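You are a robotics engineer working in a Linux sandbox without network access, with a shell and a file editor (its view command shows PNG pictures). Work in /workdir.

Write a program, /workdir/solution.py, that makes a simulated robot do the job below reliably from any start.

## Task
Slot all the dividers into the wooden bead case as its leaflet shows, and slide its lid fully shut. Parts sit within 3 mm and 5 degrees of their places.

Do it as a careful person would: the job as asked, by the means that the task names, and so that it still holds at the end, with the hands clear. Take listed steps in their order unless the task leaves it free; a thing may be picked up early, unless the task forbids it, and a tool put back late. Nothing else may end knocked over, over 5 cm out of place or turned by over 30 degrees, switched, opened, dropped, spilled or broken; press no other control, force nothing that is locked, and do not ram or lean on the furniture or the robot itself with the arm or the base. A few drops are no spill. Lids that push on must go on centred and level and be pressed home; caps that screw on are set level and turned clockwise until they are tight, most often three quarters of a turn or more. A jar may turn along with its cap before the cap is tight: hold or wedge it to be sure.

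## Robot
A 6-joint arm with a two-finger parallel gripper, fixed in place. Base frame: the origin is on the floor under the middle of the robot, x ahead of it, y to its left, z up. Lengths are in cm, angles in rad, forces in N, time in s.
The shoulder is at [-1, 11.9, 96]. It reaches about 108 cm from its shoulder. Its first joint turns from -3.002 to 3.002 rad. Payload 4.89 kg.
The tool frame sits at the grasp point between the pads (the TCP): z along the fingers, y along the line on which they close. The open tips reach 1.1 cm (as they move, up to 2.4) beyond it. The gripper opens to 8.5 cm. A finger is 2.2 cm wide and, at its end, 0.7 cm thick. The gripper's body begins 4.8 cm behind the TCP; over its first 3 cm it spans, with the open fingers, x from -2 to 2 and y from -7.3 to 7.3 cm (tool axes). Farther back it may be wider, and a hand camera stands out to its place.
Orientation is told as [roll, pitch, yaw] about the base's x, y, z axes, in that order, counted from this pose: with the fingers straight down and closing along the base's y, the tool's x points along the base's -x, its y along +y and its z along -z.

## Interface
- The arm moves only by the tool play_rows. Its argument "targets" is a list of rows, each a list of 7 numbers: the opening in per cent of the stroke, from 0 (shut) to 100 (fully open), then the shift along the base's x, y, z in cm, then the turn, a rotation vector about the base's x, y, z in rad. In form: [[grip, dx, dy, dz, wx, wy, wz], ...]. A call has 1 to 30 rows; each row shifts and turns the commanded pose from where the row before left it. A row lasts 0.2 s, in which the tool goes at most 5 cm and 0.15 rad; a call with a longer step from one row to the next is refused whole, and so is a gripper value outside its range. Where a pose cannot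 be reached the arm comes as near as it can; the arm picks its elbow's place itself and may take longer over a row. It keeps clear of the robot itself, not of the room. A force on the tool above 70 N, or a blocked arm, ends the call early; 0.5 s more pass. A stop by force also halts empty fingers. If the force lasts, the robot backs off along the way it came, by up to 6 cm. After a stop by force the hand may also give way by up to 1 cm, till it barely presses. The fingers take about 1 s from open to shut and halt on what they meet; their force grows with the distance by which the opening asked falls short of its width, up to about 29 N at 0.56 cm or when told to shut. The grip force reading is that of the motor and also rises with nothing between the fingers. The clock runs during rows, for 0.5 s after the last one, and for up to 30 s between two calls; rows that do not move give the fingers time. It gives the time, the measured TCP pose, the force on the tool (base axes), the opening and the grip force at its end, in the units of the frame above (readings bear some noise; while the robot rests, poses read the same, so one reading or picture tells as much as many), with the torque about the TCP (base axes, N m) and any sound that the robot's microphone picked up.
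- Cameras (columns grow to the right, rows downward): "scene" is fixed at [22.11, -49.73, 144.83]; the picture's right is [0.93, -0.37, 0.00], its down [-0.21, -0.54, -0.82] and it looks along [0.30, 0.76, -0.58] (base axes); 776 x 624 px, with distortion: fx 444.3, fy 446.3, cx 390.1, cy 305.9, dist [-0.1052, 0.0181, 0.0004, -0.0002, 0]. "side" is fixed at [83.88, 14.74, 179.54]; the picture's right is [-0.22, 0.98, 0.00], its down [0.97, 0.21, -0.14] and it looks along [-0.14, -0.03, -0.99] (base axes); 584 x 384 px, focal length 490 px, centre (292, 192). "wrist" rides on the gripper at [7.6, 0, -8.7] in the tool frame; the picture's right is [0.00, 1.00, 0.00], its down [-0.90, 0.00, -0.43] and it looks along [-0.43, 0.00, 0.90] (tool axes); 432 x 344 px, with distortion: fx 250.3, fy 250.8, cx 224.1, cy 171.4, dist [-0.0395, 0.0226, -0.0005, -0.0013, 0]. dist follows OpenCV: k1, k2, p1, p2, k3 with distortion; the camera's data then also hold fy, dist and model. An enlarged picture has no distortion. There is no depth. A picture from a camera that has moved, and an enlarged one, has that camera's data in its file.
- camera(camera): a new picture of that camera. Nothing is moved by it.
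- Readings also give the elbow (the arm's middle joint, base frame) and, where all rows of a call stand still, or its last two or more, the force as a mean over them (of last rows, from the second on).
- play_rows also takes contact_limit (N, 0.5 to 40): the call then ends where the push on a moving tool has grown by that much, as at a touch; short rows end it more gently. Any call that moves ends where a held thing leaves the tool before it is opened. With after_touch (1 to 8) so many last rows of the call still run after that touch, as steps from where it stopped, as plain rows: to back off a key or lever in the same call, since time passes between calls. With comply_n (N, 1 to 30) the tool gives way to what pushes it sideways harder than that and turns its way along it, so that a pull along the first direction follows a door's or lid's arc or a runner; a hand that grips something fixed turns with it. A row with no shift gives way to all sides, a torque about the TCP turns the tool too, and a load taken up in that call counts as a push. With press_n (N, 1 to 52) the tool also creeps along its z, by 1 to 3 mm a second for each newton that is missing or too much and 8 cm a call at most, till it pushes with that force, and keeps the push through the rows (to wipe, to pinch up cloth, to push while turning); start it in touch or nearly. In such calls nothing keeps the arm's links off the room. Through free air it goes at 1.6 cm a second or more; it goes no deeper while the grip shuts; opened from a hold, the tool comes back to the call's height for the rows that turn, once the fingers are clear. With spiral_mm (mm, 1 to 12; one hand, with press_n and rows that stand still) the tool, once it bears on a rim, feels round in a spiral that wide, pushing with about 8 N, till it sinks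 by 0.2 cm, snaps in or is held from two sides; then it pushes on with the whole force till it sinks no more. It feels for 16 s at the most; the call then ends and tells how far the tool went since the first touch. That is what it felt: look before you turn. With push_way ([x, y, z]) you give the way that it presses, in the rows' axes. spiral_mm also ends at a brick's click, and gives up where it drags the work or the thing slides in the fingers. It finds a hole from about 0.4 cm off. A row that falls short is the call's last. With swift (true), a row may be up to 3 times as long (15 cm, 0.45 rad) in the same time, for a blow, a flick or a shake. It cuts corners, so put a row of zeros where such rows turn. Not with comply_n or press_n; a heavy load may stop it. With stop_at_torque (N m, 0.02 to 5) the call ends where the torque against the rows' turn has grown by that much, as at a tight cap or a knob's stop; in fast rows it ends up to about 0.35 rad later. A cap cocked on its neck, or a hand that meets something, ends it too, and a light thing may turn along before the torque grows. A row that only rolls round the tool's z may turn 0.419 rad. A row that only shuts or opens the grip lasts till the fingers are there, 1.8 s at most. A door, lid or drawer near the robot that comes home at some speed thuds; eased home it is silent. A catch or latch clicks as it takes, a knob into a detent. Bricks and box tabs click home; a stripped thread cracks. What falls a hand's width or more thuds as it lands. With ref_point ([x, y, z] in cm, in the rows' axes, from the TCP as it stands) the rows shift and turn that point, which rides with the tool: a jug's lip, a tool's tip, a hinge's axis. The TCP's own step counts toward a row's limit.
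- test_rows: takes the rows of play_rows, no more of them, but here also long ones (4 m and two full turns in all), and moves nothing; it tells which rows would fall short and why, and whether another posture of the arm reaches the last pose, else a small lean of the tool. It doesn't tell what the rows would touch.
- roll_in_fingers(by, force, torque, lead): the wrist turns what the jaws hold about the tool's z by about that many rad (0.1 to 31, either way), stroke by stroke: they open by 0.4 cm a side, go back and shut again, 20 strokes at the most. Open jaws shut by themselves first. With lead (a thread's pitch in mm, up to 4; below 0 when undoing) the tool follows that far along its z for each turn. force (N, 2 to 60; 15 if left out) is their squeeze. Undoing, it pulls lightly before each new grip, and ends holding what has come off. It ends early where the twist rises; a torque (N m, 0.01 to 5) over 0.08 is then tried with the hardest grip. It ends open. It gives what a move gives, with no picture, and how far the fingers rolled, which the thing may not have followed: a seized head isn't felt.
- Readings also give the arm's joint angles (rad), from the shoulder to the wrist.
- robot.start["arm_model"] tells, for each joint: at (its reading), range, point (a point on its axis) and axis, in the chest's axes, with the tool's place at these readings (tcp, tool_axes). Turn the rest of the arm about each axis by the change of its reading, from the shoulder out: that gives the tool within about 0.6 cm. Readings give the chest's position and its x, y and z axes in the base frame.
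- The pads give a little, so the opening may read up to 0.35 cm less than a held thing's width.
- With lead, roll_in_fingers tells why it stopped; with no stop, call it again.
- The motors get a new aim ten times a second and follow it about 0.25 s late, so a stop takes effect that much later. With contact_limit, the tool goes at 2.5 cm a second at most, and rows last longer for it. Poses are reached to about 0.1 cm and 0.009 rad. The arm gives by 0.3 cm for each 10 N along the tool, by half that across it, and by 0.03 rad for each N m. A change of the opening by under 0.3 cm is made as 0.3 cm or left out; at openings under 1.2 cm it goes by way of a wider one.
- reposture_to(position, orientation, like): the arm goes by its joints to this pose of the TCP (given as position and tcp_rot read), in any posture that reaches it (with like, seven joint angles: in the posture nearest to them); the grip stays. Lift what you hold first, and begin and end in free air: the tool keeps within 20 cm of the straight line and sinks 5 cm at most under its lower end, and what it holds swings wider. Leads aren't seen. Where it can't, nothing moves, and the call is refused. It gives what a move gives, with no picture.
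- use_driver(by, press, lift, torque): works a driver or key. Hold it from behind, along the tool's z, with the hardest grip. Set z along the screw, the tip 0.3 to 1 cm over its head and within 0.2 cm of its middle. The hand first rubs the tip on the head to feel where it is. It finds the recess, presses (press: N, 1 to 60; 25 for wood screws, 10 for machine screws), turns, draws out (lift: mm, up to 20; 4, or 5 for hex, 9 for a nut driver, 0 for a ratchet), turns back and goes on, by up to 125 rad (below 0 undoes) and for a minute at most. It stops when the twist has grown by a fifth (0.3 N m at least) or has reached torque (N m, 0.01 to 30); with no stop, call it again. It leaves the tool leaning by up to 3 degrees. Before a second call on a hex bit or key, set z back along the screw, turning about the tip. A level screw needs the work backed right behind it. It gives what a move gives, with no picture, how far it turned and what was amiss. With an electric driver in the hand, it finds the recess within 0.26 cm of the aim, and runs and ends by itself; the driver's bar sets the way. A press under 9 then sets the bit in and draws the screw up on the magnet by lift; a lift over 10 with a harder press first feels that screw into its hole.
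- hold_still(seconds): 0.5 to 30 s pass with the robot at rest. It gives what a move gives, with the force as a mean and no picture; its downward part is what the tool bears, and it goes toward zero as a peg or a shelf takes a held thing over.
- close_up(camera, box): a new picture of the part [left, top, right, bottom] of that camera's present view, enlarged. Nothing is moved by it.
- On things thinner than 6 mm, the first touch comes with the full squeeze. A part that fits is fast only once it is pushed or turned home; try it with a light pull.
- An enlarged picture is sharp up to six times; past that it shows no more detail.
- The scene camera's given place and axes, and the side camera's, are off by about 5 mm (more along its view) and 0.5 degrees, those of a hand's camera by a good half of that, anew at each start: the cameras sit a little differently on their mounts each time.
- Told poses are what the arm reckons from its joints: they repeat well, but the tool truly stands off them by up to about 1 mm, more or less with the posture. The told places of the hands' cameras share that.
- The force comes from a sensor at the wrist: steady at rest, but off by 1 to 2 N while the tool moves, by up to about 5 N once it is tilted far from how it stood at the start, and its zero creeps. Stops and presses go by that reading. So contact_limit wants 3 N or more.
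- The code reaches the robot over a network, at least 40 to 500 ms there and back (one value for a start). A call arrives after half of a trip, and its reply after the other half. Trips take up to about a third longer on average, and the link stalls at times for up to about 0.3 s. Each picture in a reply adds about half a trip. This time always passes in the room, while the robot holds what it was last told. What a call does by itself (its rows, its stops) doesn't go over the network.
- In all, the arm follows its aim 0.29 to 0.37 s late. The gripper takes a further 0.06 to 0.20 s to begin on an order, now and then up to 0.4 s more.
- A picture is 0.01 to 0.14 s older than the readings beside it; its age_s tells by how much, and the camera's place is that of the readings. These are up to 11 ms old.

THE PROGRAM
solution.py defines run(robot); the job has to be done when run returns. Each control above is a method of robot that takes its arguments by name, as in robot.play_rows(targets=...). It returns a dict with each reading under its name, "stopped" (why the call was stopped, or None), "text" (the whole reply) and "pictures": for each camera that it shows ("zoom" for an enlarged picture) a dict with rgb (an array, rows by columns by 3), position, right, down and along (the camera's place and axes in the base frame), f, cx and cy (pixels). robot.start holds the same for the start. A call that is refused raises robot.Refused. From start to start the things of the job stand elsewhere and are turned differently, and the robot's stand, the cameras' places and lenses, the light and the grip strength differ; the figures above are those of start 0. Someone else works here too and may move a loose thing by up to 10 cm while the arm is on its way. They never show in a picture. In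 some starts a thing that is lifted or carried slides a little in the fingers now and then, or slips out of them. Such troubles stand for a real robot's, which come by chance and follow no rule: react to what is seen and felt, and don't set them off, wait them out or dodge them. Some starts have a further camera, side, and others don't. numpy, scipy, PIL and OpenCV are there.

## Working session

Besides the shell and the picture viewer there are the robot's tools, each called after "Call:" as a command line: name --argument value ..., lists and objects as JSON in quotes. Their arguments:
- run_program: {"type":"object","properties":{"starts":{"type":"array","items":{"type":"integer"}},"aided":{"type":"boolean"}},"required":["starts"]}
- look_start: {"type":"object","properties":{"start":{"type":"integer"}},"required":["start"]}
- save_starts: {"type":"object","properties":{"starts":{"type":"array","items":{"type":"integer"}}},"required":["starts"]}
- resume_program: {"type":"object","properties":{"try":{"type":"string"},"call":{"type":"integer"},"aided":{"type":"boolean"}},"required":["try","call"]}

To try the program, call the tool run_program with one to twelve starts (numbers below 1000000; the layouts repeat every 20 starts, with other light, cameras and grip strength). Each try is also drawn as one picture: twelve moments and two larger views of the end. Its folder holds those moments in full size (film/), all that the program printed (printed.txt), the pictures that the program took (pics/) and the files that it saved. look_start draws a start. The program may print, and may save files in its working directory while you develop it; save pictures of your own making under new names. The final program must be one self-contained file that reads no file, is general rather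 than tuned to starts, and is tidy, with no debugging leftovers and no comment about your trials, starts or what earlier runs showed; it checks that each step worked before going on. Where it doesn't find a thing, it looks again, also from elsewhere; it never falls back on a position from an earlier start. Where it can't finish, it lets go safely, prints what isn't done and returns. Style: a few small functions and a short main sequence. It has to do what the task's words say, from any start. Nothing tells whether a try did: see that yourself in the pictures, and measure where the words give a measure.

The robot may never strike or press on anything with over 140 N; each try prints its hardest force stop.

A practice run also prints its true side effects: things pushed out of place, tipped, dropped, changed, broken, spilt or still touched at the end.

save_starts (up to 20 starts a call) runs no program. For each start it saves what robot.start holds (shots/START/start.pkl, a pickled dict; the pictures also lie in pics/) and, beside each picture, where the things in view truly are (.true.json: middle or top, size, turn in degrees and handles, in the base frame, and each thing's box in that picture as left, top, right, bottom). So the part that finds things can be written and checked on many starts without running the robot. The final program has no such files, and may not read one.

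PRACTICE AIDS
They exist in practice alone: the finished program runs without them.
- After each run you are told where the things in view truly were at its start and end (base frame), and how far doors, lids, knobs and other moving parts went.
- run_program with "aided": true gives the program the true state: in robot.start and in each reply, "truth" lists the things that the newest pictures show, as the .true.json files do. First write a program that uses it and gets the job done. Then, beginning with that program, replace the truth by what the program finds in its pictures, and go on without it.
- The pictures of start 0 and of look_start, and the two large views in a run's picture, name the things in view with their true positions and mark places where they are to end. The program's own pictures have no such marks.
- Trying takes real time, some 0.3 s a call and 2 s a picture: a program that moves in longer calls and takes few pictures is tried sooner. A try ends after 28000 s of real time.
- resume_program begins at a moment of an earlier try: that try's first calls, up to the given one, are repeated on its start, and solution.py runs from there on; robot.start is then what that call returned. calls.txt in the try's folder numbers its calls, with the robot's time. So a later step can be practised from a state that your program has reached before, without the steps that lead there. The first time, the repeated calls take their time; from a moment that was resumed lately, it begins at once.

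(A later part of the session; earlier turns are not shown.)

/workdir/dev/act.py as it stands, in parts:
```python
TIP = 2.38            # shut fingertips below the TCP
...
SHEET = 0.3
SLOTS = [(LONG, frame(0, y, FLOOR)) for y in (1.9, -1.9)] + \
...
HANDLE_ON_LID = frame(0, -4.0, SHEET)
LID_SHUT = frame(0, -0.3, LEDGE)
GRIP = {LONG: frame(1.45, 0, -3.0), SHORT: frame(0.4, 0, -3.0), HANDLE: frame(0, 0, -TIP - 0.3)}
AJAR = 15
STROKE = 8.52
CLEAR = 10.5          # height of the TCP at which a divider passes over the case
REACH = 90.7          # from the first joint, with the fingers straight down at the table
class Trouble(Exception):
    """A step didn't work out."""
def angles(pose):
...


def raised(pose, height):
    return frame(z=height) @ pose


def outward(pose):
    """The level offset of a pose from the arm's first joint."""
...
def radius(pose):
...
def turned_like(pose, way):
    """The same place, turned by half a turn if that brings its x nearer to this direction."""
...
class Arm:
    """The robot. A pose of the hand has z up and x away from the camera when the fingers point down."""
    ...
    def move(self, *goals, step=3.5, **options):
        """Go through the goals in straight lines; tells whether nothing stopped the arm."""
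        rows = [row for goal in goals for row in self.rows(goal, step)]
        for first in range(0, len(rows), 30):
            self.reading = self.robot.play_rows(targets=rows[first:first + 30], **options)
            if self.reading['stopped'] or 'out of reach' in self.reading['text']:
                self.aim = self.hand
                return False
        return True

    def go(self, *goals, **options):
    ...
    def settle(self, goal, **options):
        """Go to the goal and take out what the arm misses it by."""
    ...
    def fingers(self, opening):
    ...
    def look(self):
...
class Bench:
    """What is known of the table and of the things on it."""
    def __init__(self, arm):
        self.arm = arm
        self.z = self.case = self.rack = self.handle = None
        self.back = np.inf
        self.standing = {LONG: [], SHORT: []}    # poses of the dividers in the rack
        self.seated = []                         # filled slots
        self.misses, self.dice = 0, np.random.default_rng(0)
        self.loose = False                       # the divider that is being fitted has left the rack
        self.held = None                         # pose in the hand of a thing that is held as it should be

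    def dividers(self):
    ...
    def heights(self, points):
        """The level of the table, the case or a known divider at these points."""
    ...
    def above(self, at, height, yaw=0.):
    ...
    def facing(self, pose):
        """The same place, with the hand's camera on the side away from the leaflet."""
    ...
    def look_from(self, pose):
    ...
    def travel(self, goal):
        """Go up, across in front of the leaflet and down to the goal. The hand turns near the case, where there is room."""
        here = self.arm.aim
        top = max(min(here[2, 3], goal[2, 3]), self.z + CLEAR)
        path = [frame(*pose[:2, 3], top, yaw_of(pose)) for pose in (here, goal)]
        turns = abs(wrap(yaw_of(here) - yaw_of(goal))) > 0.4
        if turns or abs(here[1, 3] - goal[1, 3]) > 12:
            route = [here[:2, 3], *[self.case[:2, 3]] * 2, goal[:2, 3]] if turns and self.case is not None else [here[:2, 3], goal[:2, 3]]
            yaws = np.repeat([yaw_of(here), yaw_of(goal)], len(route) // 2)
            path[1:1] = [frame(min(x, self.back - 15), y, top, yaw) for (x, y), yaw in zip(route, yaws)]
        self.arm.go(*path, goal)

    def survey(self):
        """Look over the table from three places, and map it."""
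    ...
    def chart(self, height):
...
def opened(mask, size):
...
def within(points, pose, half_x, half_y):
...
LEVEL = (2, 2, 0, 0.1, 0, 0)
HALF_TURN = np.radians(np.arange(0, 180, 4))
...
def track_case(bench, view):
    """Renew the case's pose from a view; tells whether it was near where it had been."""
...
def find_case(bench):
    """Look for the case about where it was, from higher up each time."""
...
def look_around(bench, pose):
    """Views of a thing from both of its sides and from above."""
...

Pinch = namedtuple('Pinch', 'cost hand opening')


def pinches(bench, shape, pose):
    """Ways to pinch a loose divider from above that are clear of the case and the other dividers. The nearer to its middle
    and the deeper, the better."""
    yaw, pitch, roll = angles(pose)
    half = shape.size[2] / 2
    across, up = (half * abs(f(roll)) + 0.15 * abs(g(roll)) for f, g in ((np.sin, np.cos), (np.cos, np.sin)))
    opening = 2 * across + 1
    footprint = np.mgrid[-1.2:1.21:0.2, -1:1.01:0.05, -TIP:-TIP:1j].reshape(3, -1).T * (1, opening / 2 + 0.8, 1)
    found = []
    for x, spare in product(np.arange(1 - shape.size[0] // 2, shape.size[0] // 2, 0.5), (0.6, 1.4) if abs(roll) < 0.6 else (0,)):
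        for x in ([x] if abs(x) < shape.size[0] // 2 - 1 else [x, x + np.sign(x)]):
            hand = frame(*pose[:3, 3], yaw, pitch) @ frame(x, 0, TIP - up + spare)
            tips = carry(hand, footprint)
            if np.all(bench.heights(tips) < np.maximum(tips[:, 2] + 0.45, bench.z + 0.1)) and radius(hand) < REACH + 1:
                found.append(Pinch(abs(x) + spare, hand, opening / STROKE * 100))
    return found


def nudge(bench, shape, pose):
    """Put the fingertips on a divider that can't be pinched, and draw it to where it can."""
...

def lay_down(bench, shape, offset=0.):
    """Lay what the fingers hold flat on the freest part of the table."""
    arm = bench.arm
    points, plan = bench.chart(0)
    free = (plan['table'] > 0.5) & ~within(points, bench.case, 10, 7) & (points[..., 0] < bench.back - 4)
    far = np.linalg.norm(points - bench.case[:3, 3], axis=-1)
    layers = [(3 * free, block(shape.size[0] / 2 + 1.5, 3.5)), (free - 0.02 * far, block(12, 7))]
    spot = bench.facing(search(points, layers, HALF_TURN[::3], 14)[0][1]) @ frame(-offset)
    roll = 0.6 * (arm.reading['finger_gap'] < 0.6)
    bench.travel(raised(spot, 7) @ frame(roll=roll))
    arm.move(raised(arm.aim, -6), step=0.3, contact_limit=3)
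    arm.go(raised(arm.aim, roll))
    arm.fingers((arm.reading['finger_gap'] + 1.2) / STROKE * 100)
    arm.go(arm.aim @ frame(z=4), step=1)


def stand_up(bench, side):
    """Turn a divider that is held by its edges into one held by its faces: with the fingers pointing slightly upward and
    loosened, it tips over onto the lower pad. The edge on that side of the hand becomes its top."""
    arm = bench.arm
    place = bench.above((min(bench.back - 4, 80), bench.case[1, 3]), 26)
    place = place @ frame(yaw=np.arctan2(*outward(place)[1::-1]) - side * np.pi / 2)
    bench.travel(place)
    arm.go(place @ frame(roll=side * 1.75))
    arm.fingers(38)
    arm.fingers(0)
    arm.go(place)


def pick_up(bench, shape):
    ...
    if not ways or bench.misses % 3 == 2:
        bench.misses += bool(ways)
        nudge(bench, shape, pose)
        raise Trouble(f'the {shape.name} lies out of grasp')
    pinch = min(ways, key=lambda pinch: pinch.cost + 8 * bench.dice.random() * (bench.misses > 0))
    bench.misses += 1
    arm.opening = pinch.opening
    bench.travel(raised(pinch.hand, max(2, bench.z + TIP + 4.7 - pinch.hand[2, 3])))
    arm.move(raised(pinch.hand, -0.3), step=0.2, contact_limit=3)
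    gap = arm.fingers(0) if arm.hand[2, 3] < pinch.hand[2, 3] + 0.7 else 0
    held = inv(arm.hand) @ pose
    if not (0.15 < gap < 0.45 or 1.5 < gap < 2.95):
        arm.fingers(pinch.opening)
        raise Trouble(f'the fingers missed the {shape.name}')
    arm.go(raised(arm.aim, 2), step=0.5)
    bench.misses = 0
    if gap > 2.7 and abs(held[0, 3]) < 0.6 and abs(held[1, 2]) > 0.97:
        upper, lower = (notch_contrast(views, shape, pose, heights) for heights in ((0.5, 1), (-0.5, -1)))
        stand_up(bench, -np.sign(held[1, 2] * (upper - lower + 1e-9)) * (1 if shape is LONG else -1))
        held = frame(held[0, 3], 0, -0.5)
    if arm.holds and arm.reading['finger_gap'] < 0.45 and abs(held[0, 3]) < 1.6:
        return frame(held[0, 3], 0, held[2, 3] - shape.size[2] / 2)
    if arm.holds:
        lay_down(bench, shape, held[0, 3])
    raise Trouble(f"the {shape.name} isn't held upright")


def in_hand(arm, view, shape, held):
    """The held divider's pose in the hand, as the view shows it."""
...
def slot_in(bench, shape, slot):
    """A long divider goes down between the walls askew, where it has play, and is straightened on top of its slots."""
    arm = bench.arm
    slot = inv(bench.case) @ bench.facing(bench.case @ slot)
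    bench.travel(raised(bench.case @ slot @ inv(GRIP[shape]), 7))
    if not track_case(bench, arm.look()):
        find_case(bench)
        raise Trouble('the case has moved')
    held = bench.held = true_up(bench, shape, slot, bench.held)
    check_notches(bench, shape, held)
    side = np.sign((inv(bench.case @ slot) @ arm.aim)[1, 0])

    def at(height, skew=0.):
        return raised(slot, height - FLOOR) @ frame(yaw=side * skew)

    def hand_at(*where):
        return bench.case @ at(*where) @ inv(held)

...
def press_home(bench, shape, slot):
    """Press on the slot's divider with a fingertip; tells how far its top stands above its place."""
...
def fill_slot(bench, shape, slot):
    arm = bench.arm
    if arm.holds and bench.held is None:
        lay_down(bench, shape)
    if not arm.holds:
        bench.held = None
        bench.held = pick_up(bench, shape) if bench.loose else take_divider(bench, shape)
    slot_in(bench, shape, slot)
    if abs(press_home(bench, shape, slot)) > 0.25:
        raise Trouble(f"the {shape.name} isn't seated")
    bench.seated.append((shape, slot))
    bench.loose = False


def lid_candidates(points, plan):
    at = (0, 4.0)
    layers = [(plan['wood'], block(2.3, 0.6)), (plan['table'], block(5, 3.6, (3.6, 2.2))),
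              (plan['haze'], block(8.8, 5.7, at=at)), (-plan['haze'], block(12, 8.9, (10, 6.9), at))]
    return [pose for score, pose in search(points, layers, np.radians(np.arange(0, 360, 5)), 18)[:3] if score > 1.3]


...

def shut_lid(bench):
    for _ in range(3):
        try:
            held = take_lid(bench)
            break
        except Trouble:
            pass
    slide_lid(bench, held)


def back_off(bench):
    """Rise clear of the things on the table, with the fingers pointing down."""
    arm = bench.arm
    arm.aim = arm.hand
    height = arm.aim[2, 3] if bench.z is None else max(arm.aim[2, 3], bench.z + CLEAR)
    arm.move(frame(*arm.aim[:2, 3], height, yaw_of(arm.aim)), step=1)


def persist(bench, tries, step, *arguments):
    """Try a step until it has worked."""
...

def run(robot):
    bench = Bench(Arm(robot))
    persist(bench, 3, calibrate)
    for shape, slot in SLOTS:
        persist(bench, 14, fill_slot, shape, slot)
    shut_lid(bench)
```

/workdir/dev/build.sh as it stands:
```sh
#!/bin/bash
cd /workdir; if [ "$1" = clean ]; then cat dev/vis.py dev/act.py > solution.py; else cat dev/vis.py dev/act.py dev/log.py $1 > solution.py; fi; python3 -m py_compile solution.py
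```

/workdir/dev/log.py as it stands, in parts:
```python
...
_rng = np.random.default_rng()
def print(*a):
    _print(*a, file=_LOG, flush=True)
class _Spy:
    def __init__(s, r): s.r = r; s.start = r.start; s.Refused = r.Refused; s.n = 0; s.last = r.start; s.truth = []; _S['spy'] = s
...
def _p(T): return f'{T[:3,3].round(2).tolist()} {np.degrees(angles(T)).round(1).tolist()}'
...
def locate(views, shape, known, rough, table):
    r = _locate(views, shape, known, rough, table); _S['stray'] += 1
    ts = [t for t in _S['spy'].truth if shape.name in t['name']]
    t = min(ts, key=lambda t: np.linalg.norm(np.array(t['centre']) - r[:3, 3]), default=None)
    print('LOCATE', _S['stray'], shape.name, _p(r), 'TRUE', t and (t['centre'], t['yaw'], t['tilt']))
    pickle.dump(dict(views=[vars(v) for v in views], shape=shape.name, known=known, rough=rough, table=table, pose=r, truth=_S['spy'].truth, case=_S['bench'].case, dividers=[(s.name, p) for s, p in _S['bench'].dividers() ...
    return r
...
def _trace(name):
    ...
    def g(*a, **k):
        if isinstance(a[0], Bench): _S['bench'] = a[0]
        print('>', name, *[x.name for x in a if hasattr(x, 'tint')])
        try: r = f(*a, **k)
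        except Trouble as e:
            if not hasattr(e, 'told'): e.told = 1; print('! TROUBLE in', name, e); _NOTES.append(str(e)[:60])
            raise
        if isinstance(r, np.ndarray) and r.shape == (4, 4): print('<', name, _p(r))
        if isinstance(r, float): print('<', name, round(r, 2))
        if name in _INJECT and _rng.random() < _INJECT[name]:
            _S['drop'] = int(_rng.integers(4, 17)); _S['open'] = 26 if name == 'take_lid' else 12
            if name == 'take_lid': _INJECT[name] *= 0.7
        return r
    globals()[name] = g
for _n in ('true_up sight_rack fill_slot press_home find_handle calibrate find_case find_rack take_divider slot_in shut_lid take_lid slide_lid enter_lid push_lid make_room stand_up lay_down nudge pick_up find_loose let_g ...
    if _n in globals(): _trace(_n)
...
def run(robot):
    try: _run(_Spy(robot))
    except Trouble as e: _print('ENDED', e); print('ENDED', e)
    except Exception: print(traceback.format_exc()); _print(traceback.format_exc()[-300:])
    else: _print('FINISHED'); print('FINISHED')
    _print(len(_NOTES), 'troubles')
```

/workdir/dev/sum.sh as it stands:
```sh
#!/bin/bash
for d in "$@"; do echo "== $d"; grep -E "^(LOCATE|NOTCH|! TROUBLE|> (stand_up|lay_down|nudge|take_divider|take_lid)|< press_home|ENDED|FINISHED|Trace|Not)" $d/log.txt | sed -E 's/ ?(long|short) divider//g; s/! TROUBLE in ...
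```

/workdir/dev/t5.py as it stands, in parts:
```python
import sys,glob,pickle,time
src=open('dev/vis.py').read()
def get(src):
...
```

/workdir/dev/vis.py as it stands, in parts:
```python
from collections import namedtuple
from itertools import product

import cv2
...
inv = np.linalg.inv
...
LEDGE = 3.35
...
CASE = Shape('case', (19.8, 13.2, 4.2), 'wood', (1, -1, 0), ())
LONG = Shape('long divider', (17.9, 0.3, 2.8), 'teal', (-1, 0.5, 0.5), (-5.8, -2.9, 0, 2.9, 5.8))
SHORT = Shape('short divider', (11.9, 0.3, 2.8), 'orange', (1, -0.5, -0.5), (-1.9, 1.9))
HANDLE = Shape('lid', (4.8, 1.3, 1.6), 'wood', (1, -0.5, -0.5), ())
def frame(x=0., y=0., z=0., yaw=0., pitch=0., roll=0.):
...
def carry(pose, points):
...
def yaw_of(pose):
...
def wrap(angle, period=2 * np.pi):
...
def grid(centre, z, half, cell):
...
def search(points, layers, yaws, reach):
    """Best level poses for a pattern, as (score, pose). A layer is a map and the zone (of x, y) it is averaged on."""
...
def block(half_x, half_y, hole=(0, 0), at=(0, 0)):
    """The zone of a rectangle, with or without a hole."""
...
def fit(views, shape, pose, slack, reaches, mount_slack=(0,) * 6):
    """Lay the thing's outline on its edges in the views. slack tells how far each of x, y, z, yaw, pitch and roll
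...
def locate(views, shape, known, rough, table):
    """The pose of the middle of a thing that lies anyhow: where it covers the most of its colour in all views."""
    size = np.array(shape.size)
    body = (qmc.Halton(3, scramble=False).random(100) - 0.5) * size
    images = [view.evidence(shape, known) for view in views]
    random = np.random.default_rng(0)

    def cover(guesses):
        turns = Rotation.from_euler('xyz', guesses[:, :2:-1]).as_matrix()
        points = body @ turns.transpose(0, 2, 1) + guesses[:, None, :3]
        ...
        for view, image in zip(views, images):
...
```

```bash
cd /workdir; cp dev/act.py dev/act_v3.py; cp dev/vis.py dev/vis_v3.py; cat > /tmp/ed.py <<'EOF'
import re
s=open('dev/act.py').read()
def rep(a,b):
    global s
    assert s.count(a)==1,(s.count(a),a)
    s=s.replace(a,b)
def fn(name,new):
    global s
    m=re.search(r'^def '+name+r'\(.*?(?=^\S|\Z)',s[s.index('def '+name+'('):],re.S|re.M) 
    i=s.index('\ndef '+name+'(')+1
    m=re.search(r'\n\n\n(?=\S)',s[i:])
    j=i+m.start() if m else len(s)
    s=s[:i]+new.strip('\n')+s[j:]
rep('''        """Go up, across in front of the leaflet and down to the goal. The hand turns near the case, where there is room."""
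        here = self.arm.aim
        top = max(min(here[2, 3], goal[2, 3]), self.z + CLEAR)
        path = [frame(*pose[:2, 3], top, yaw_of(pose)) for pose in (here, goal)]
        turns = abs(wrap(yaw_of(here) - yaw_of(goal))) > 0.4
        if turns or abs(here[1, 3] - goal[1, 3]) > 12:
            route = [here[:2, 3], *[self.case[:2, 3]] * 2, goal[:2, 3]] if turns and self.case is not None else [here[:2, 3], goal[:2, 3]]
            yaws = np.repeat([yaw_of(here), yaw_of(goal)], len(route) // 2)
            path[1:1] = [frame(min(x, self.back - 15), y, top, yaw) for (x, y), yaw in zip(route, yaws)]
        self.arm.go(*path, goal)
''','''        """Go up, across in front of the leaflet and down to the goal. The hand doesn't turn among the tall things to the
        right of the case."""
        here = self.arm.aim
        top = max(min(here[2, 3], goal[2, 3]), self.z + CLEAR)
        path = [frame(*pose[:2, 3], top, yaw_of(pose)) for pose in (here, goal)]
        turns = abs(wrap(yaw_of(here) - yaw_of(goal))) > 0.4
        if turns or abs(here[1, 3] - goal[1, 3]) > 12:
            low = turns and top < self.z + 20
            pivot = here[0, 3], max(here[1, 3], self.case[1, 3]) if low else here[1, 3]
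            route = (here[:2, 3], here), (pivot, here), (pivot, goal), (goal[:2, 3], goal)
            path[1:1] = [frame(min(x, self.back - 15), y, top, yaw_of(pose)) for (x, y), pose in route]
        self.arm.go(*path, goal)
''')
rep('''        rows = [row for goal in goals for row in self.rows(goal, step)]
''','''        rows = [row for goal in goals for row in self.rows(goal, step)]
        rows = [row for row in rows if np.any(np.abs(row[1:]) > 1e-6)] or rows[:1]
''')
rep("Pinch = namedtuple('Pinch', 'cost hand opening')","Pinch = namedtuple('Pinch', 'cost hand opening sink')")
fn('pinches','''
def pinches(bench, shape, pose):
    """Ways to pinch a loose divider from above that are clear of the case and the other dividers. The nearer to its middle
    and the deeper, the better."""
    yaw, pitch, roll = angles(pose)
    half, end = shape.size[2] / 2, shape.size[0] / 2 - 0.45
    across, up = (half * abs(f(roll)) + 0.15 * abs(g(roll)) for f, g in ((np.sin, np.cos), (np.cos, np.sin)))
    opening = 2 * across + 1
    footprint = np.mgrid[-1.2:1.21:0.2, -1:1.01:0.05, -TIP:-TIP:1j].reshape(3, -1).T * (1, opening / 2 + 0.8, 1)
    found = []
    for x, spare in product(np.arange(-end, end + 0.1, 0.5), (0.6, 1.4) if abs(roll) < 0.6 else (0,)):
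        hand = frame(*pose[:3, 3], yaw, pitch * (abs(pitch) > 0.06)) @ frame(x, 0, TIP - up + spare)
        tips = carry(hand, footprint)
        room = np.maximum(tips[:, 2], bench.z) - bench.heights(tips)
        if room.min() > -0.45 and radius(hand) < REACH + 1:
            sink = 0.3 if spare else 1.3 if room.min() < 0.9 else 0.6
            found.append(Pinch(abs(x) + spare, hand, opening / STROKE * 100, sink))
    return found
''')
fn('lay_down','''
def free_spot(bench, shape, near, least_radius=0):
    """A place for a divider on the freest part of the table about near."""
    points, plan = bench.chart(0)
    free = (plan['table'] > 0.5) & ~within(points, bench.case, 10, 7)
    reach = np.hypot(points[..., 0] - 6, points[..., 1])
    allowed = (reach >= least_radius) & (reach < REACH - 4) & (points[..., 0] < bench.back - 4)
    free &= points[..., 0] < bench.back - 2
    far = np.linalg.norm(points - near[:3, 3], axis=-1)
    layers = [(3 * free, block(shape.size[0] / 2 + 1.5, 3.5)), (free - 0.02 * far, block(12, 7)), (9 * allowed, block(0.1, 0.1))]
    return bench.facing(search(points, layers, HALF_TURN[::3], 14)[0][1])


def lay_down(bench, shape, offset=0.):
    """Lay the held divider flat on the table."""
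    arm = bench.arm
    roll = 0.6 * (arm.reading['finger_gap'] < 0.6)
    bench.travel(raised(free_spot(bench, shape, bench.case) @ frame(-offset), 7) @ frame(roll=roll))
    arm.move(raised(arm.aim, -6), step=0.3, contact_limit=3)
    arm.go(raised(arm.aim, roll))
    arm.fingers((arm.reading['finger_gap'] + 1.2) / STROKE * 100)
    arm.go(arm.aim @ frame(z=4), step=1)
''')
fn('stand_up','''
def stand_up(bench, shape, side):
    """Turn a divider that is held by its edges into one held by its faces: with the fingers pointing slightly upward and
    loosened, it tips over onto the lower pad. The edge on that side of the hand becomes its top."""
    arm = bench.arm
    place = free_spot(bench, shape, arm.aim, 66)
    place = bench.above(place[:2, 3], 26, np.arctan2(*outward(place)[1::-1]) - side * np.pi / 2)
    arm.go(bench.above(arm.aim[:2, 3], 22, yaw_of(arm.aim)), place, place @ frame(roll=side * 1.75))
    arm.fingers(38)
    arm.fingers(0)
    arm.go(place)
''')
rep("arm.move(raised(pinch.hand, -0.3), step=0.2, contact_limit=3)","arm.move(raised(pinch.hand, -pinch.sink), step=0.2, contact_limit=3)")
rep("stand_up(bench, -np.sign(held","stand_up(bench, shape, np.sign(held")
fn('grasp','''
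def ajar(shape):
    return (shape.size[1] + 1) / STROKE * 100


def grasp(arm, shape, pose):
    """Come down on a thing and shut the fingers; gives its pose in the hand."""
    goal = pose @ inv(GRIP[shape])
    arm.move(goal, step=0.5, contact_limit=4)
    if arm.hand[2, 3] > goal[2, 3] + 0.7 or abs(arm.fingers(0) - shape.size[1]) > 0.17 * shape.size[1] + 0.1:
        arm.fingers(ajar(shape))
        raise Trouble(f'the fingers missed the {shape.name}')
    return frame(*(inv(arm.hand) @ pose)[:3, 3] * (1, 0, 1))
''')
fn('true_up','''
def true_up(arm, shape, rest, held):
    """Press the held thing level on the case's rim, and so feel how deep it hangs in the fingers. If it has slid, take it
    anew there. Gives its pose in the hand."""
    for _ in range(3):
        arm.go(raised(rest @ inv(held), 2.6))
        if arm.move(raised(arm.aim, -4.6), step=0.4, contact_limit=12):
            raise Trouble(f'the {shape.name} has slipped out of the fingers')
        pose = arm.hand @ held
        held = inv(arm.hand) @ frame(*pose[:2, 3], rest[2, 3], yaw_of(pose), 0, angles(pose)[2])
        seen = in_hand(arm, arm.look(), shape, held)
        if np.linalg.norm((seen - GRIP[shape])[:3, 3]) < 0.3 * shape.size[2] - 0.1:
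            arm.go(raised(arm.aim, 1), step=1)
            return seen
        pose = arm.hand @ seen
        arm.fingers(ajar(shape))
        held = grasp(arm, shape, frame(*pose[:3, 3], yaw_of(pose)))
    raise Trouble(f'the {shape.name} keeps sliding in the fingers')
''')
rep('''    held = bench.held = true_up(bench, shape, slot, bench.held)
''','''    corners = [frame(side * 9.45, 6.3, CASE.size[2], -side * np.pi / 4) @ frame(y=-0.39 * shape.size[0]) for side in (1, -1)]
    rest = max((bench.facing(bench.case @ pose) for pose in corners), key=lambda pose: pose[:3, 0] @ (bench.case @ slot)[:3, 0])
    held = bench.held = true_up(arm, shape, rest, bench.held)
''')
i=s.index('def lid_candidates(')
s=s[:i]+'''def sight_handle(bench, rough):
    """The pose of the lid's handle, if it is near this place. The lid lies on the side where the table looks hazy."""
    view = bench.look_from(bench.above(rough[:2, 3], 24))
    points = grid(rough[:2, 3], bench.z + 1.5, 24, 0.3)
    plan = view.plan(points)
    near = np.linalg.norm(points - rough[:3, 3], axis=-1) < 14
    layers = [(plan['wood'] * near, block(2.3, 0.6)), (-2 * plan['wood'], block(4.2, 2.4, (3.4, 1.6)))]
    score, pose = search(points, layers, HALF_TURN, 5)[0]
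    if score < 0.5:
        return None

    def sheet(pose):
        return plan['haze'][within(points, pose @ frame(y=6), 8.8, 3.5)].mean() + 0.04 * pose[:3, 0] @ rough[:3, 0]

    pose = max((pose, pose @ frame(yaw=np.pi)), key=sheet)
    views = look_around(bench, bench.facing(pose))
    middle = turned_like(locate(views, HANDLE, [], pose, bench.z), pose[:3, 0])
    pose = frame(*middle[:3, 3], *angles(middle)[:2]) @ frame(z=-HANDLE.size[2] / 2)
    if pose[2, 3] < bench.z + 0.75:
        found = fit(views, HANDLE, bench.above(pose[:2, 3], SHEET, yaw_of(pose)), LEVEL, (0.5, 0.3, 0.15))
    else:
        found = fit(views, HANDLE, pose, (0.5, 0.5, 0.5, 0.1, 0.1, 0.2), (0.5, 0.3, 0.2, 0.15))
    return found.pose if found.share > 0.5 else None


def lid_candidates(bench):
    """Places where the lid's handle may be: where it was last, then where the table shows a hazy sheet with a wooden bar."""
    if bench.handle is not None:
        yield bench.handle
    bench.survey()
    points, plan = bench.chart(1)
    sheet = (0, 4.0)
    layers = [(plan['wood'], block(2.3, 0.6)), (plan['table'], block(5, 3.6, (3.6, 2.2))),
              (plan['haze'], block(8.8, 5.7, at=sheet)), (-plan['haze'], block(12, 8.9, (10, 6.9), sheet))]
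    yield from (pose for score, pose in search(points, layers, np.radians(np.arange(0, 360, 5)), 18)[:3] if score > 1.3)
    yield bench.case


def find_handle(bench):
    for rough in lid_candidates(bench):
        bench.handle = sight_handle(bench, rough)
        if bench.handle is not None:
            return bench.handle
    raise Trouble('the lid is not in sight')


def make_room(bench):
    """If the lid couldn't be held in front of the case, drag the case by its middle divider as little as is needed."""
    arm, lid = bench.arm, bench.handle @ inv(HANDLE_ON_LID)
    points, plan = bench.chart(0)
    taken = ~(plan['table'] > 0.1) & ~within(points, bench.case, 14, 11)
    tall = points[bench.wall | opened(taken & ~bench.front & ~within(points, bench.rack, 16, 16) & ~within(points, lid, 12, 9), 5)]
    low = points[bench.wall | opened(taken, 3) | within(points, lid, 9.4, 6.3)]

    def moved(move):
        return frame(*(bench.case[:3, 3] + (*move[:2], 0)), yaw_of(bench.case) + move[2])

    def fits(move):
        goal = moved(move)
        return radius(goal @ frame(y=-16.5)) < REACH - 2 and not within(tall, goal @ frame(y=-13), 12, 8.5).any() and \\
            not any(within(low, moved(move * part), 10.4, 7.1).any() for part in (0.25, 0.5, 0.75, 1) if move.any())

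    moves = np.mgrid[-16:8.1:2, -12:12.1:2, -2:2.1:0.25].reshape(3, -1).T
    move = next((move for move in sorted(moves, key=lambda move: np.linalg.norm(move * (1, 1, 10))) if fits(move)), None)
    if move is None:
        raise Trouble('there is no room for the lid in front of the case')
    if move.any():
        goal = moved(move)
        find_case(bench)
        middle = bench.facing(bench.case @ SLOTS[-1][1])
        arm.opening = AJAR
        bench.travel(raised(middle @ inv(GRIP[SHORT]), 3))
        grasp(arm, SHORT, middle)
        arm.move(goal @ inv(bench.case) @ arm.aim, step=0.5, contact_limit=12)
        bench.case = goal
        arm.fingers(AJAR)
        arm.go(raised(arm.aim, 3.5), step=1)
        find_case(bench)


def take_lid(bench, flip):
    """Lift the lid by its handle; gives the pose in the hand of the handle, turned by flip."""
    arm = bench.arm
    arm.opening = 34

    def grip(pose):
        return frame(*pose[:3, 3], *angles(pose)[:2]) @ flip

    bench.travel(raised(grip(bench.handle) @ inv(GRIP[HANDLE]), 6) @ frame(2))
    found = fit([arm.look()], HANDLE, bench.handle, LEVEL, (0.6, 0.3, 0.15))
    if found.share < 0.5 or found.counts[0] < 10:
        raise Trouble('the lid has moved')
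    arm.go(raised(grip(found.pose) @ inv(GRIP[HANDLE]), 2))
    held = grasp(arm, HANDLE, grip(found.pose))
    arm.go(raised(arm.aim, 2), step=0.5)
    return held


def enter_lid(bench):
    """Carry the lid to the case's low wall, and start it in the grooves with its leading edge dipped onto that wall."""
    arm = bench.arm

    def strain(flip):
        poses = [pose @ flip for pose in (bench.handle, bench.case, bench.case @ frame(y=-16))]
        return max(abs(wrap(yaw_of(pose) - np.arctan2(*outward(pose)[1::-1]))) for pose in poses)

    flip = min((np.eye(4), frame(yaw=np.pi)), key=strain)

    def handle_at(depth, height, dip=0., skew=0.):
        """The handle's pose with the lid's leading edge that far past the case's front and over the low wall."""
        return bench.case @ frame(0, depth - 6.6, LEDGE + height, roll=-dip) @ frame(y=-6.3, yaw=skew) @ HANDLE_ON_LID @ flip

    held = take_lid(bench, flip)
    try:
        bench.travel(handle_at(10.5, 11) @ inv(held))
        if not track_case(bench, arm.look()):
            raise Trouble('the case has moved')
        held = true_up(arm, HANDLE, handle_at(11.5, CASE.size[2] - LEDGE, skew=0.25), held)
        arm.go(raised(arm.aim, 1), handle_at(0.5, 2.8, 0.03) @ inv(held))
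        arm.settle(handle_at(0.5, 0.5, 0.03) @ inv(held), step=1, contact_limit=5)
        way = (0.5, -0.08, 0.03), (2, -0.05, 0.03), (3, 0.03), (6, 0.03)
        if not arm.move(*(handle_at(*at) @ inv(held) for at in way), step=0.2, contact_limit=5):
            if arm.holds:
                arm.move(handle_at(-1, 0.1) @ inv(held), step=0.5, contact_limit=8)
            raise Trouble("the lid doesn't go into its grooves")
        arm.fingers(ajar(HANDLE))
        arm.go(raised(arm.aim, 4), step=1)
        bench.handle = handle_at(6, 0) @ flip
    except Trouble:
        if not arm.holds:
            bench.handle = frame(*arm.hand[:3, 3], yaw_of(arm.hand)) @ flip
        raise


def push_lid(bench):
    """Push the lid by its handle with one finger, a little farther than it can go: the case then slides along."""
    arm = bench.arm
    start, end = (bench.facing(bench.case @ frame(y=y, z=LEDGE + SHEET + 0.1)) @ inv(GRIP[HANDLE])
                  for y in ((inv(bench.case) @ bench.handle)[1, 3], SHUT + 0.9))
    arm.opening = ajar(HANDLE)
    bench.travel(raised(start, 2))
    arm.go(start, step=0.5, contact_limit=4)
    arm.move(turned_like(end, start[:3, 0]), step=0.4, contact_limit=8)
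    arm.go(frame(*-0.5 * bench.case[:3, 1]) @ arm.aim)
    bench.handle = bench.above(arm.aim[:2, 3], 0, yaw_of(bench.case))
    arm.go(raised(arm.aim, 4), step=1)


def put_back(bench):
    """Set the held lid down where it was taken from."""
    arm = bench.arm
    place = turned_like(bench.above(bench.handle[:2, 3], 0, yaw_of(bench.handle)), bench.handle[:3, 0])
    bench.travel(raised(place @ inv(GRIP[HANDLE]), 7))
    arm.move(raised(arm.aim, -7), step=0.4, contact_limit=4)
    arm.fingers(ajar(HANDLE))
    arm.go(raised(arm.aim, 4), step=1)


def shut_lid(bench):
    """Look where the lid is and take it a step on, until it is seen to be shut."""
    for _ in range(4):
        if bench.arm.holds:
            put_back(bench)
        find_case(bench)
        local = inv(bench.case) @ find_handle(bench)
        x, y, z = local[:3, 3]
        if abs(x) < 0.5 and abs(z - LEDGE - SHEET) < 0.4 and abs(local[1, 0]) < 0.08 and -15 < y < SHUT + 0.4:
            if y > SHUT - 0.2:
                return
            push_lid(bench)
        else:
            if z < 1:
                make_room(bench)
            enter_lid(bench)
    raise Trouble("the lid isn't shut")


'''+s[s.index('def back_off('):]
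rep("LID_SHUT = frame(0, -0.3, LEDGE)\n","SHUT = -4.3           # y of the shut lid's handle in the case\n")
rep("    shut_lid(bench)\n","    persist(bench, 8, shut_lid)\n")
open('dev/act.py','w').write(s)
v=open('dev/vis.py').read()
v=v.replace("- 0.5) * size\n","- 0.5) * (size + 0.08)\n")
open('dev/vis.py','w').write(v)
EOF
python3 /tmp/ed.py && python3 -c "
import ast;ast.parse(open('dev/act.py').read())"; grep -n "def true_up" -A3 dev/act.py | head
```

```text
508:def true_up(arm, shape, rest, held):
509-    """Press the held thing level on the case's rim, and so feel how deep it hangs in the fingers. If it has slid, take it
510-    anew there. Gives its pose in the hand."""
511-    for _ in range(3):
```

```bash
cd /workdir; cat > dev/edlib.py <<'EOF'
import re
class Src:
    def __init__(s,p): s.p=p; s.s=open(p).read()
    def rep(s,a,b):
        assert s.s.count(a)==1,(s.s.count(a),a)
        s.s=s.s.replace(a,b)
    def fn(s,name,new):
        i=s.s.index('\ndef '+name+'(')+1
        m=re.search(r'\n\n\n(?=\S)',s.s[i:])
        j=i+m.start() if m else len(s.s.rstrip('\n'))
        s.s=s.s[:i]+new.strip('\n')+s.s[j:] if new.strip() else s.s[:i]+s.s[j+3:]
    def save(s): open(s.p,'w').write(s.s)
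EOF
cat > /tmp/ed.py <<'EOF'
import sys; sys.path.insert(0,'dev')
from edlib import Src
a=Src('dev/act.py')
a.fn('lay_down','''
def set_down(bench, place):
    """Lower what the fingers hold onto the table there, and let go. A divider is leaned over so that it comes to lie flat."""
    arm = bench.arm
    roll = 0.6 * (arm.reading['finger_gap'] < 0.6)
    bench.travel(bench.above(place[:2, 3], 9, yaw_of(place)) @ frame(roll=roll))
    arm.move(raised(arm.aim, -8), step=0.3, contact_limit=3)
    arm.go(raised(arm.aim, roll))
    arm.fingers((arm.reading['finger_gap'] + 1.2) / STROKE * 100)
    arm.go(arm.aim @ frame(z=4), step=1)
''')
a.rep("lay_down(bench, shape, held[0, 3])","set_down(bench, free_spot(bench, shape, bench.case) @ frame(-held[0, 3]))")
a.rep("        lay_down(bench, shape)\n","        set_down(bench, free_spot(bench, shape, bench.case))\n")
a.rep("< 0.3 * shape.size[2] - 0.1:","< 0.55:")
a.rep("near = np.linalg.norm(points - rough[:3, 3], axis=-1) < 14","near = np.linalg.norm(points[..., :2] - rough[:2, 3], axis=-1) < 14")
a.fn('put_back','')
a.rep('''    points, plan = bench.chart(0)
    taken = ~(plan''','''    bench.survey()
    points, plan = bench.chart(0)
    taken = ~(plan''')
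i=a.s.index("    if move.any():\n        goal = moved(move)"); j=a.s.index("def take_lid(")
a.s=a.s[:i]+'''    if move.any():
        drag_case(bench, moved(move))
    bench.room = bench.case


'''+a.s[j:]
a.rep('''def make_room(bench):
    """If the lid couldn't be held in front of the case, drag the case by its middle divider as little as is needed."""
''','''def drag_case(bench, goal):
    """Slide the case over the table by its middle divider."""
    arm = bench.arm
    find_case(bench)
    middle = bench.facing(bench.case @ SLOTS[-1][1])
    arm.opening = AJAR
    bench.travel(raised(middle @ inv(GRIP[SHORT]), 3))
    grasp(arm, SHORT, middle)
    held = inv(arm.aim) @ bench.case
    arm.move(goal @ inv(held), step=0.5, contact_limit=12)
    bench.case = bench.above((arm.aim @ held)[:2, 3], 0, yaw_of(arm.aim @ held))
    arm.fingers(AJAR)
    arm.go(raised(arm.aim, 3.5), step=1)
    press_home(bench, *SLOTS[-1])
    find_case(bench)
    if np.linalg.norm(bench.case - goal) > 1.5:
        raise Trouble("the case didn't follow the hand")


def make_room(bench):
    """If the lid couldn't be held in front of the case, move the case as little as is needed."""
''')
a.rep('''    held = take_lid(bench, flip)
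    try:''','''    held = take_lid(bench, flip)
    home = arm.aim
    try:''')
a.rep('''        bench.handle = handle_at(6, 0) @ flip
    except Trouble:
        if not arm.holds:
            bench.handle = frame(*arm.hand[:3, 3], yaw_of(arm.hand)) @ flip
        raise
''','''    except Trouble:
        if arm.holds:
            set_down(bench, home)
        raise
    finally:
        bench.handle = bench.above(arm.hand[:2, 3], 0, yaw_of(arm.hand)) @ flip
''')
a.rep('''        if bench.arm.holds:
            put_back(bench)
''','''        let_go(bench)
''')
a.rep('''            if z < 1:
                make_room(bench)
''','''            if np.linalg.norm((bench.case - bench.room) @ (0, -16, 0, 1)) > 2:
                make_room(bench)
''')
a.rep('''        self.back = np.inf
''','''        self.back = np.inf                       # x of the leaflet's foot
        self.room = np.eye(4)                    # pose of the case at which there is room for the lid
''')
a.rep('''def back_off(bench):''','''def let_go(bench):
    if bench.arm.holds:
        set_down(bench, free_spot(bench, LONG, bench.case))


def back_off(bench):''')
a.fn('run','''
def run(robot):
    bench = Bench(Arm(robot))
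    try:
        persist(bench, 3, calibrate)
        for shape, slot in SLOTS:
            persist(bench, 14, fill_slot, shape, slot)
        persist(bench, 8, shut_lid)
    except (Trouble, robot.Refused) as trouble:
        print(f"Not done: {len(SLOTS) - len(bench.seated)} dividers aren't in, and the lid isn't shut ({trouble}).")
        with suppress(Trouble, robot.Refused):
            let_go(bench)
            back_off(bench)
''')
a.save()
v=Src('dev/vis.py'); v.rep("from collections import namedtuple\n","from collections import namedtuple\nfrom contextlib import suppress\n"); v.save()
l=Src('dev/log.py')
l.rep("stand_up lay_down nudge","stand_up set_down drag_case sight_handle nudge")
l.rep("    else: _print('FINISHED'); print('FINISHED')","    else: _print(_S.get('end', 'FINISHED')); print(_S.get('end', 'FINISHED'))")
l.rep("def print(*a):\n","def print(*a):\n    if str(a[0]).startswith('Not done'): _S['end'] = a[0]\n")
l.rep("slide_lid enter_lid push_lid make_room","enter_lid push_lid make_room")
l.rep(" let_go').split()","').split()")
l.rep("        if isinstance(r, float)","        if name == 'find_handle': print('HANDLE', _p(inv(a[0].case) @ r))\n        if isinstance(r, float)")
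l.rep("_p(r), 'TRUE'","_p(r), 'TRUE'")
l.save()
EOF
python3 /tmp/ed.py; sed -i 's/lay_down/set_down/; s/take_divider|take_lid)|< press_home|/take_divider|take_lid|drag_case)|HANDLE|/' dev/sum.sh; dev/build.sh; python3 -m pyflakes solution.py 2>/dev/null | head
```

```text
(no output)
```

Call:
run_program --starts '[100,101,102,103,104,105,106,107]' --aided true

```text
start 100: the program ran to its end; ended at 1076 s after 529 calls; force stops 0; side effects: none; picture: runs/018_start100/film.png
truly, at the start (base frame, cm): wooden bead case middle [75.5, 5.4, 76.1], turned 88.0 degrees; long divider middle [84.1, 29.2, 76.0], turned -108.0 degrees; long divider middle [92.7, 26.4, 76.0], turned -108.0 degrees; short divider middle [78.4, 31.0, 76.0], turned -108.0 degrees; short divider middle [81.2, 30.1, 76.0], turned -108.0 degrees; short divider middle [87.0, 28.2, 76.0], turned -108.0 degrees; short divider middle [89.8, 27.3, 76.0], turned -108.0 degrees; short divider middle [95.5, 25.5, 76.0], turned -108.0 degrees; sliding lid middle [72.4, -14.7, 74.9], turned -5.0 degrees; case leaflet middle [95.1, -5.2, 88.9], turned -88.0 degrees
truly, at the end (base frame, cm): wooden bead case middle [65.6, 5.3, 76.1], turned 89.0 degrees; long divider middle [63.6, 5.4, 75.8], turned 89.0 degrees; long divider middle [67.4, 5.3, 75.8], turned 89.0 degrees; short divider middle [65.5, -0.5, 75.8], turned -1.0 degrees; short divider middle [65.7, 11.1, 75.8], turned -2.0 degrees; short divider middle [65.5, 2.4, 75.8], turned -1.0 degrees; short divider middle [65.6, 8.2, 75.8], turned -1.0 degrees; short divider middle [65.5, 5.3, 75.8], turned 179.0 degrees; sliding lid middle [72.4, -14.8, 74.9], turned -3.0 degrees; sample stand middle [87.1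, -35.5, 82.3], turned -70.0 degrees; case leaflet middle [95.1, -5.2, 88.9], turned -88.0 degrees; pink melon bead middle [70.1, -46.0, 75.8], turned -90.0 degrees; gold spacer bead middle [75.3, -46.0, 75.4], turned -90.0 degrees; pin board middle [77.9, -46.0, 74.7], turned -90.0 degrees; purple round bead middle [80.5, -46.0, 75.7], turned -90.0 degrees; yellow round bead middle [85.7, -46.0, 75.7], turned -90.0 degrees
Not done: 0 dividers aren't in, and the lid isn't shut (the case has moved).
11 troubles

start 101: the program ran to its end; ended at 629 s after 338 calls; force stops 0; side effects: none; picture: runs/018_start101/film.png
truly, at the start (base frame, cm): wooden bead case middle [71.6, 14.8, 76.1], turned -157.0 degrees; long divider middle [70.9, 39.8, 76.0], turned -80.0 degrees; long divider middle [79.7, 41.4, 76.0], turned -80.0 degrees; short divider middle [64.9, 38.7, 76.0], turned -80.0 degrees; short divider middle [67.9, 39.3, 76.0], turned -80.0 degrees; short divider middle [73.8, 40.3, 76.0], turned -80.0 degrees; short divider middle [76.8, 40.9, 76.0], turned -80.0 degrees; short divider middle [82.7, 41.9, 76.0], turned -80.0 degrees; sliding lid middle [71.7, -8.5, 74.9], turned -77.0 degrees
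truly, at the end (base frame, cm): wooden bead case middle [71.7, 12.5, 76.1], turned -157.0 degrees; long divider middle [72.4, 10.8, 75.8], turned 23.0 degrees; long divider middle [70.9, 14.3, 75.8], turned 23.0 degrees; short divider middle [66.3, 10.3, 75.8], turned -67.0 degrees; short divider middle [77.0, 14.9, 75.8], turned -67.0 degrees; short divider middle [69.0, 11.4, 75.8], turned -67.0 degrees; short divider middle [74.3, 13.7, 75.8], turned -67.0 degrees; short divider middle [71.6, 12.5, 75.8], turned -67.0 degrees; sliding lid middle [71.6, 12.8, 78.2], turned -157.0 degrees; case leaflet middle [95.3, 12.7, 88.9], turned -94.0 degrees; divider rack middle [73.3, 40.2, 74.8], turned -80.0 degrees
FINISHED
1 troubles

start 102: the program ran to its end; ended at 672 s after 343 calls; force stops 0; side effects: none; picture: runs/018_start102/film.png
truly, at the start (base frame, cm): wooden bead case middle [67.0, 9.6, 76.1], turned 144.0 degrees; long divider middle [70.9, 33.2, 76.0], turned -95.0 degrees; long divider middle [79.9, 32.4, 76.0], turned -95.0 degrees; short divider middle [64.9, 33.7, 76.0], turned -95.0 degrees; short divider middle [67.9, 33.4, 76.0], turned -95.0 degrees; short divider middle [73.9, 32.9, 76.0], turned -95.0 degrees; short divider middle [76.9, 32.7, 76.0], turned -95.0 degrees; short divider middle [82.9, 32.2, 76.0], turned -95.0 degrees; sliding lid middle [78.7, -14.0, 74.9], turned -81.0 degrees; case leaflet middle [93.4, 10.2, 88.9], turned -90.0 degrees
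truly, at the end (base frame, cm): wooden bead case middle [64.8, 7.5, 76.1], turned 145.0 degrees; long divider middle [63.7, 5.9, 75.8], turned 145.0 degrees; long divider middle [65.9, 9.0, 75.8], turned 145.0 degrees; short divider middle [60.1, 10.8, 75.8], turned -125.0 degrees; short divider middle [69.6, 4.2, 75.8], turned -125.0 degrees; short divider middle [67.2, 5.8, 75.8], turned -125.0 degrees; short divider middle [62.4, 9.1, 75.8], turned -125.0 degrees; short divider middle [64.8, 7.4, 75.8], turned -125.0 degrees; sliding lid middle [65.0, 7.7, 78.2], turned 145.0 degrees; case leaflet middle [93.4, 10.2, 88.9], turned -90.0 degrees; divider rack middle [73.7, 32.9, 74.8], turned -95.0 degrees
FINISHED
0 troubles

start 103: the program ran to its end; ended at 658 s after 316 calls; force stops 0; side effects: none; picture: runs/018_start103/film.png
truly, at the start (base frame, cm): wooden bead case middle [73.9, -2.0, 76.1], turned 93.0 degrees; long divider middle [61.2, 32.0, 76.0], turned -81.0 degrees; long divider middle [70.1, 33.4, 76.0], turned -81.0 degrees; short divider middle [55.3, 31.1, 76.0], turned -81.0 degrees; short divider middle [58.3, 31.6, 76.0], turned -81.0 degrees; short divider middle [64.2, 32.5, 76.0], turned -81.0 degrees; short divider middle [67.2, 32.9, 76.0], turned -81.0 degrees; short divider middle [73.1, 33.8, 76.0], turned -81.0 degrees; sliding lid middle [56.9, -16.1, 74.9], turned 100.0 degrees; divider rack middle [64.2, 32.5, 74.8], turned -81.0 degrees; case leaflet middle [89.2, 10.0, 88.9], turned -90.0 degrees
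truly, at the end (base frame, cm): wooden bead case middle [65.6, 1.6, 76.1], turned 163.0 degrees; long divider middle [65.0, -0.2, 75.8], turned -17.0 degrees; long divider middle [66.1, 3.4, 75.8], turned -16.0 degrees; short divider middle [71.1, -0.1, 75.8], turned -107.0 degrees; short divider middle [60.0, 3.2, 75.8], turned -107.0 degrees; short divider middle [68.4, 0.8, 75.8], turned 73.0 degrees; short divider middle [62.8, 2.4, 75.8], turned 73.0 degrees; short divider middle [65.6, 1.5, 75.8], turned 74.0 degrees; sliding lid middle [65.7, 1.8, 78.2], turned 163.0 degrees; case leaflet middle [89.2, 10.0, 88.9], turned -90.0 degrees; divider rack middle [64.1, 32.5, 74.8], turned -82.0 degrees; sample stand middle [77.1, -30.5, 82.3], turned -70.0 degrees
FINISHED
0 troubles

start 104: the program ran to its end; ended at 637 s after 313 calls; force stops 0; side effects: none; picture: runs/018_start104/film.png
truly, at the start (base frame, cm): wooden bead case middle [74.6, 4.0, 76.1], turned -123.0 degrees; long divider middle [70.4, 28.4, 76.0], turned -101.0 degrees; long divider middle [79.2, 26.7, 76.0], turned -101.0 degrees; short divider middle [64.5, 29.5, 76.0], turned -101.0 degrees; short divider middle [67.4, 28.9, 76.0], turned -101.0 degrees; short divider middle [73.3, 27.8, 76.0], turned -101.0 degrees; short divider middle [76.3, 27.2, 76.0], turned -101.0 degrees; short divider middle [82.1, 26.1, 76.0], turned -101.0 degrees; sliding lid middle [74.5, -18.6, 74.9], turned 17.0 degrees; divider rack middle [73.3, 27.8, 74.8], turned -101.0 degrees; case leaflet middle [96.3, -5.7, 88.9], turned -89.0 degrees
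truly, at the end (base frame, cm): wooden bead case middle [75.1, 3.5, 76.1], turned -123.0 degrees; long divider middle [76.7, 2.5, 75.8], turned 57.0 degrees; long divider middle [73.5, 4.6, 75.8], turned 57.0 degrees; short divider middle [78.3, 8.4, 75.8], turned -33.0 degrees; short divider middle [71.9, -1.3, 75.8], turned 147.0 degrees; short divider middle [76.7, 6.0, 75.8], turned -33.0 degrees; short divider middle [73.5, 1.1, 75.8], turned -33.0 degrees; short divider middle [75.1, 3.5, 75.8], turned -33.0 degrees; sliding lid middle [74.9, 3.7, 78.2], turned -123.0 degrees; case leaflet middle [96.3, -5.7, 88.9], turned -89.0 degrees; divider rack middle [73.4, 27.8, 74.8], turned -102.0 degrees
FINISHED
0 troubles

start 105: the program ran to its end; ended at 653 s after 345 calls; force stops 0; side effects: none; picture: runs/018_start105/film.png
truly, at the start (base frame, cm): wooden bead case middle [71.6, 0.1, 76.1], turned 96.0 degrees; long divider middle [74.9, 30.4, 76.0], turned -90.0 degrees; long divider middle [83.9, 30.4, 76.0], turned -90.0 degrees; short divider middle [68.9, 30.4, 76.0], turned -90.0 degrees; short divider middle [71.9, 30.4, 76.0], turned -90.0 degrees; short divider middle [77.9, 30.4, 76.0], turned -90.0 degrees; short divider middle [80.9, 30.4, 76.0], turned -90.0 degrees; short divider middle [86.9, 30.4, 76.0], turned -90.0 degrees; sliding lid middle [71.9, -23.5, 74.9], turned 108.0 degrees
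truly, at the end (base frame, cm): wooden bead case middle [69.1, 2.0, 76.1], turned 82.0 degrees; long divider middle [67.2, 2.2, 75.8], turned -98.0 degrees; long divider middle [70.9, 1.7, 75.8], turned -98.0 degrees; short divider middle [69.8, 7.8, 75.8], turned -8.0 degrees; short divider middle [68.3, -3.8, 75.8], turned -8.0 degrees; short divider middle [68.7, -0.9, 75.8], turned -8.0 degrees; short divider middle [69.4, 4.9, 75.8], turned -8.0 degrees; short divider middle [69.0, 2.0, 75.8], turned -8.0 degrees; sliding lid middle [69.3, 1.9, 78.2], turned 82.0 degrees; case leaflet middle [96.8, 1.9, 88.9], turned -97.0 degrees; divider rack middle [77.9, 30.4, 74.8], turned -90.0 degrees; sample stand middle [87.1, -35.5, 82.3], turned -70.0 degrees
FINISHED
1 troubles

start 106: the program ran to its end; ended at 723 s after 400 calls; force stops 0; side effects: none; picture: runs/018_start106/film.png
truly, at the start (base frame, cm): wooden bead case middle [78.1, -10.2, 76.1], turned 160.0 degrees; long divider middle [76.2, 21.5, 76.0], turned -114.0 degrees; long divider middle [84.4, 17.8, 76.0], turned -114.0 degrees; short divider middle [70.8, 24.0, 76.0], turned -114.0 degrees; short divider middle [73.5, 22.8, 76.0], turned -114.0 degrees; short divider middle [79.0, 20.3, 76.0], turned -114.0 degrees; short divider middle [81.7, 19.0, 76.0], turned -114.0 degrees; short divider middle [87.2, 16.6, 76.0], turned -114.0 degrees; sliding lid middle [77.6, -36.5, 74.9], turned 102.0 degrees; divider rack middle [79.0, 20.3, 74.8], turned -114.0 degrees
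truly, at the end (base frame, cm): wooden bead case middle [79.6, -1.3, 76.1], turned 160.0 degrees; long divider middle [78.9, -3.2, 75.8], turned 160.0 degrees; long divider middle [80.2, 0.4, 75.8], turned 160.0 degrees; short divider middle [82.3, -2.4, 75.8], turned -110.0 degrees; short divider middle [85.0, -3.4, 75.8], turned -110.0 degrees; short divider middle [74.1, 0.6, 75.8], turned -110.0 degrees; short divider middle [79.5, -1.4, 75.8], turned -110.0 degrees; short divider middle [76.8, -0.4, 75.8], turned -110.0 degrees; sliding lid middle [79.7, -1.1, 78.2], turned 160.0 degrees; case leaflet middle [102.0, -8.5, 88.9], turned -92.0 degrees; divider rack middle [79.1, 20.2, 74.8], turned -114.0 degrees
FINISHED
5 troubles

start 107: the program ran to its end; ended at 1179 s after 555 calls; force stops 0; side effects: none; picture: runs/018_start107/film.png
truly, at the start (base frame, cm): wooden bead case middle [57.7, 10.0, 76.1], turned 83.0 degrees; long divider middle [73.3, 34.3, 76.0], turned -81.0 degrees; long divider middle [82.2, 35.8, 76.0], turned -81.0 degrees; short divider middle [67.4, 33.3, 76.0], turned -81.0 degrees; short divider middle [70.3, 33.8, 76.0], turned -81.0 degrees; short divider middle [76.2, 34.8, 76.0], turned -81.0 degrees; short divider middle [79.2, 35.3, 76.0], turned -81.0 degrees; short divider middle [85.1, 36.3, 76.0], turned -81.0 degrees; sliding lid middle [65.6, -12.0, 74.9], turned 3.0 degrees
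truly, at the end (base frame, cm): wooden bead case middle [53.8, 7.9, 76.1], turned 84.0 degrees; long divider middle [51.9, 8.2, 75.8], turned 84.0 degrees; long divider middle [55.7, 7.7, 75.8], turned 84.0 degrees; short divider middle [53.2, 2.2, 75.8], turned -6.0 degrees; short divider middle [54.4, 13.7, 75.8], turned -6.0 degrees; short divider middle [53.5, 5.1, 75.8], turned -6.0 degrees; short divider middle [54.1, 10.8, 75.8], turned -6.0 degrees; short divider middle [53.8, 7.9, 75.8], turned -6.0 degrees; sliding lid middle [57.2, 11.4, 78.9], turned 39.0 degrees; case leaflet middle [83.2, 2.1, 88.9], turned -90.0 degrees; divider rack middle [72.7, 34.3, 74.8], turned -80.0 degrees; sample stand middle [77.1, -30.5, 82.3], turned -70.0 degrees
Not done: 0 dividers aren't in, and the lid isn't shut (the case has moved).
16 troubles
```

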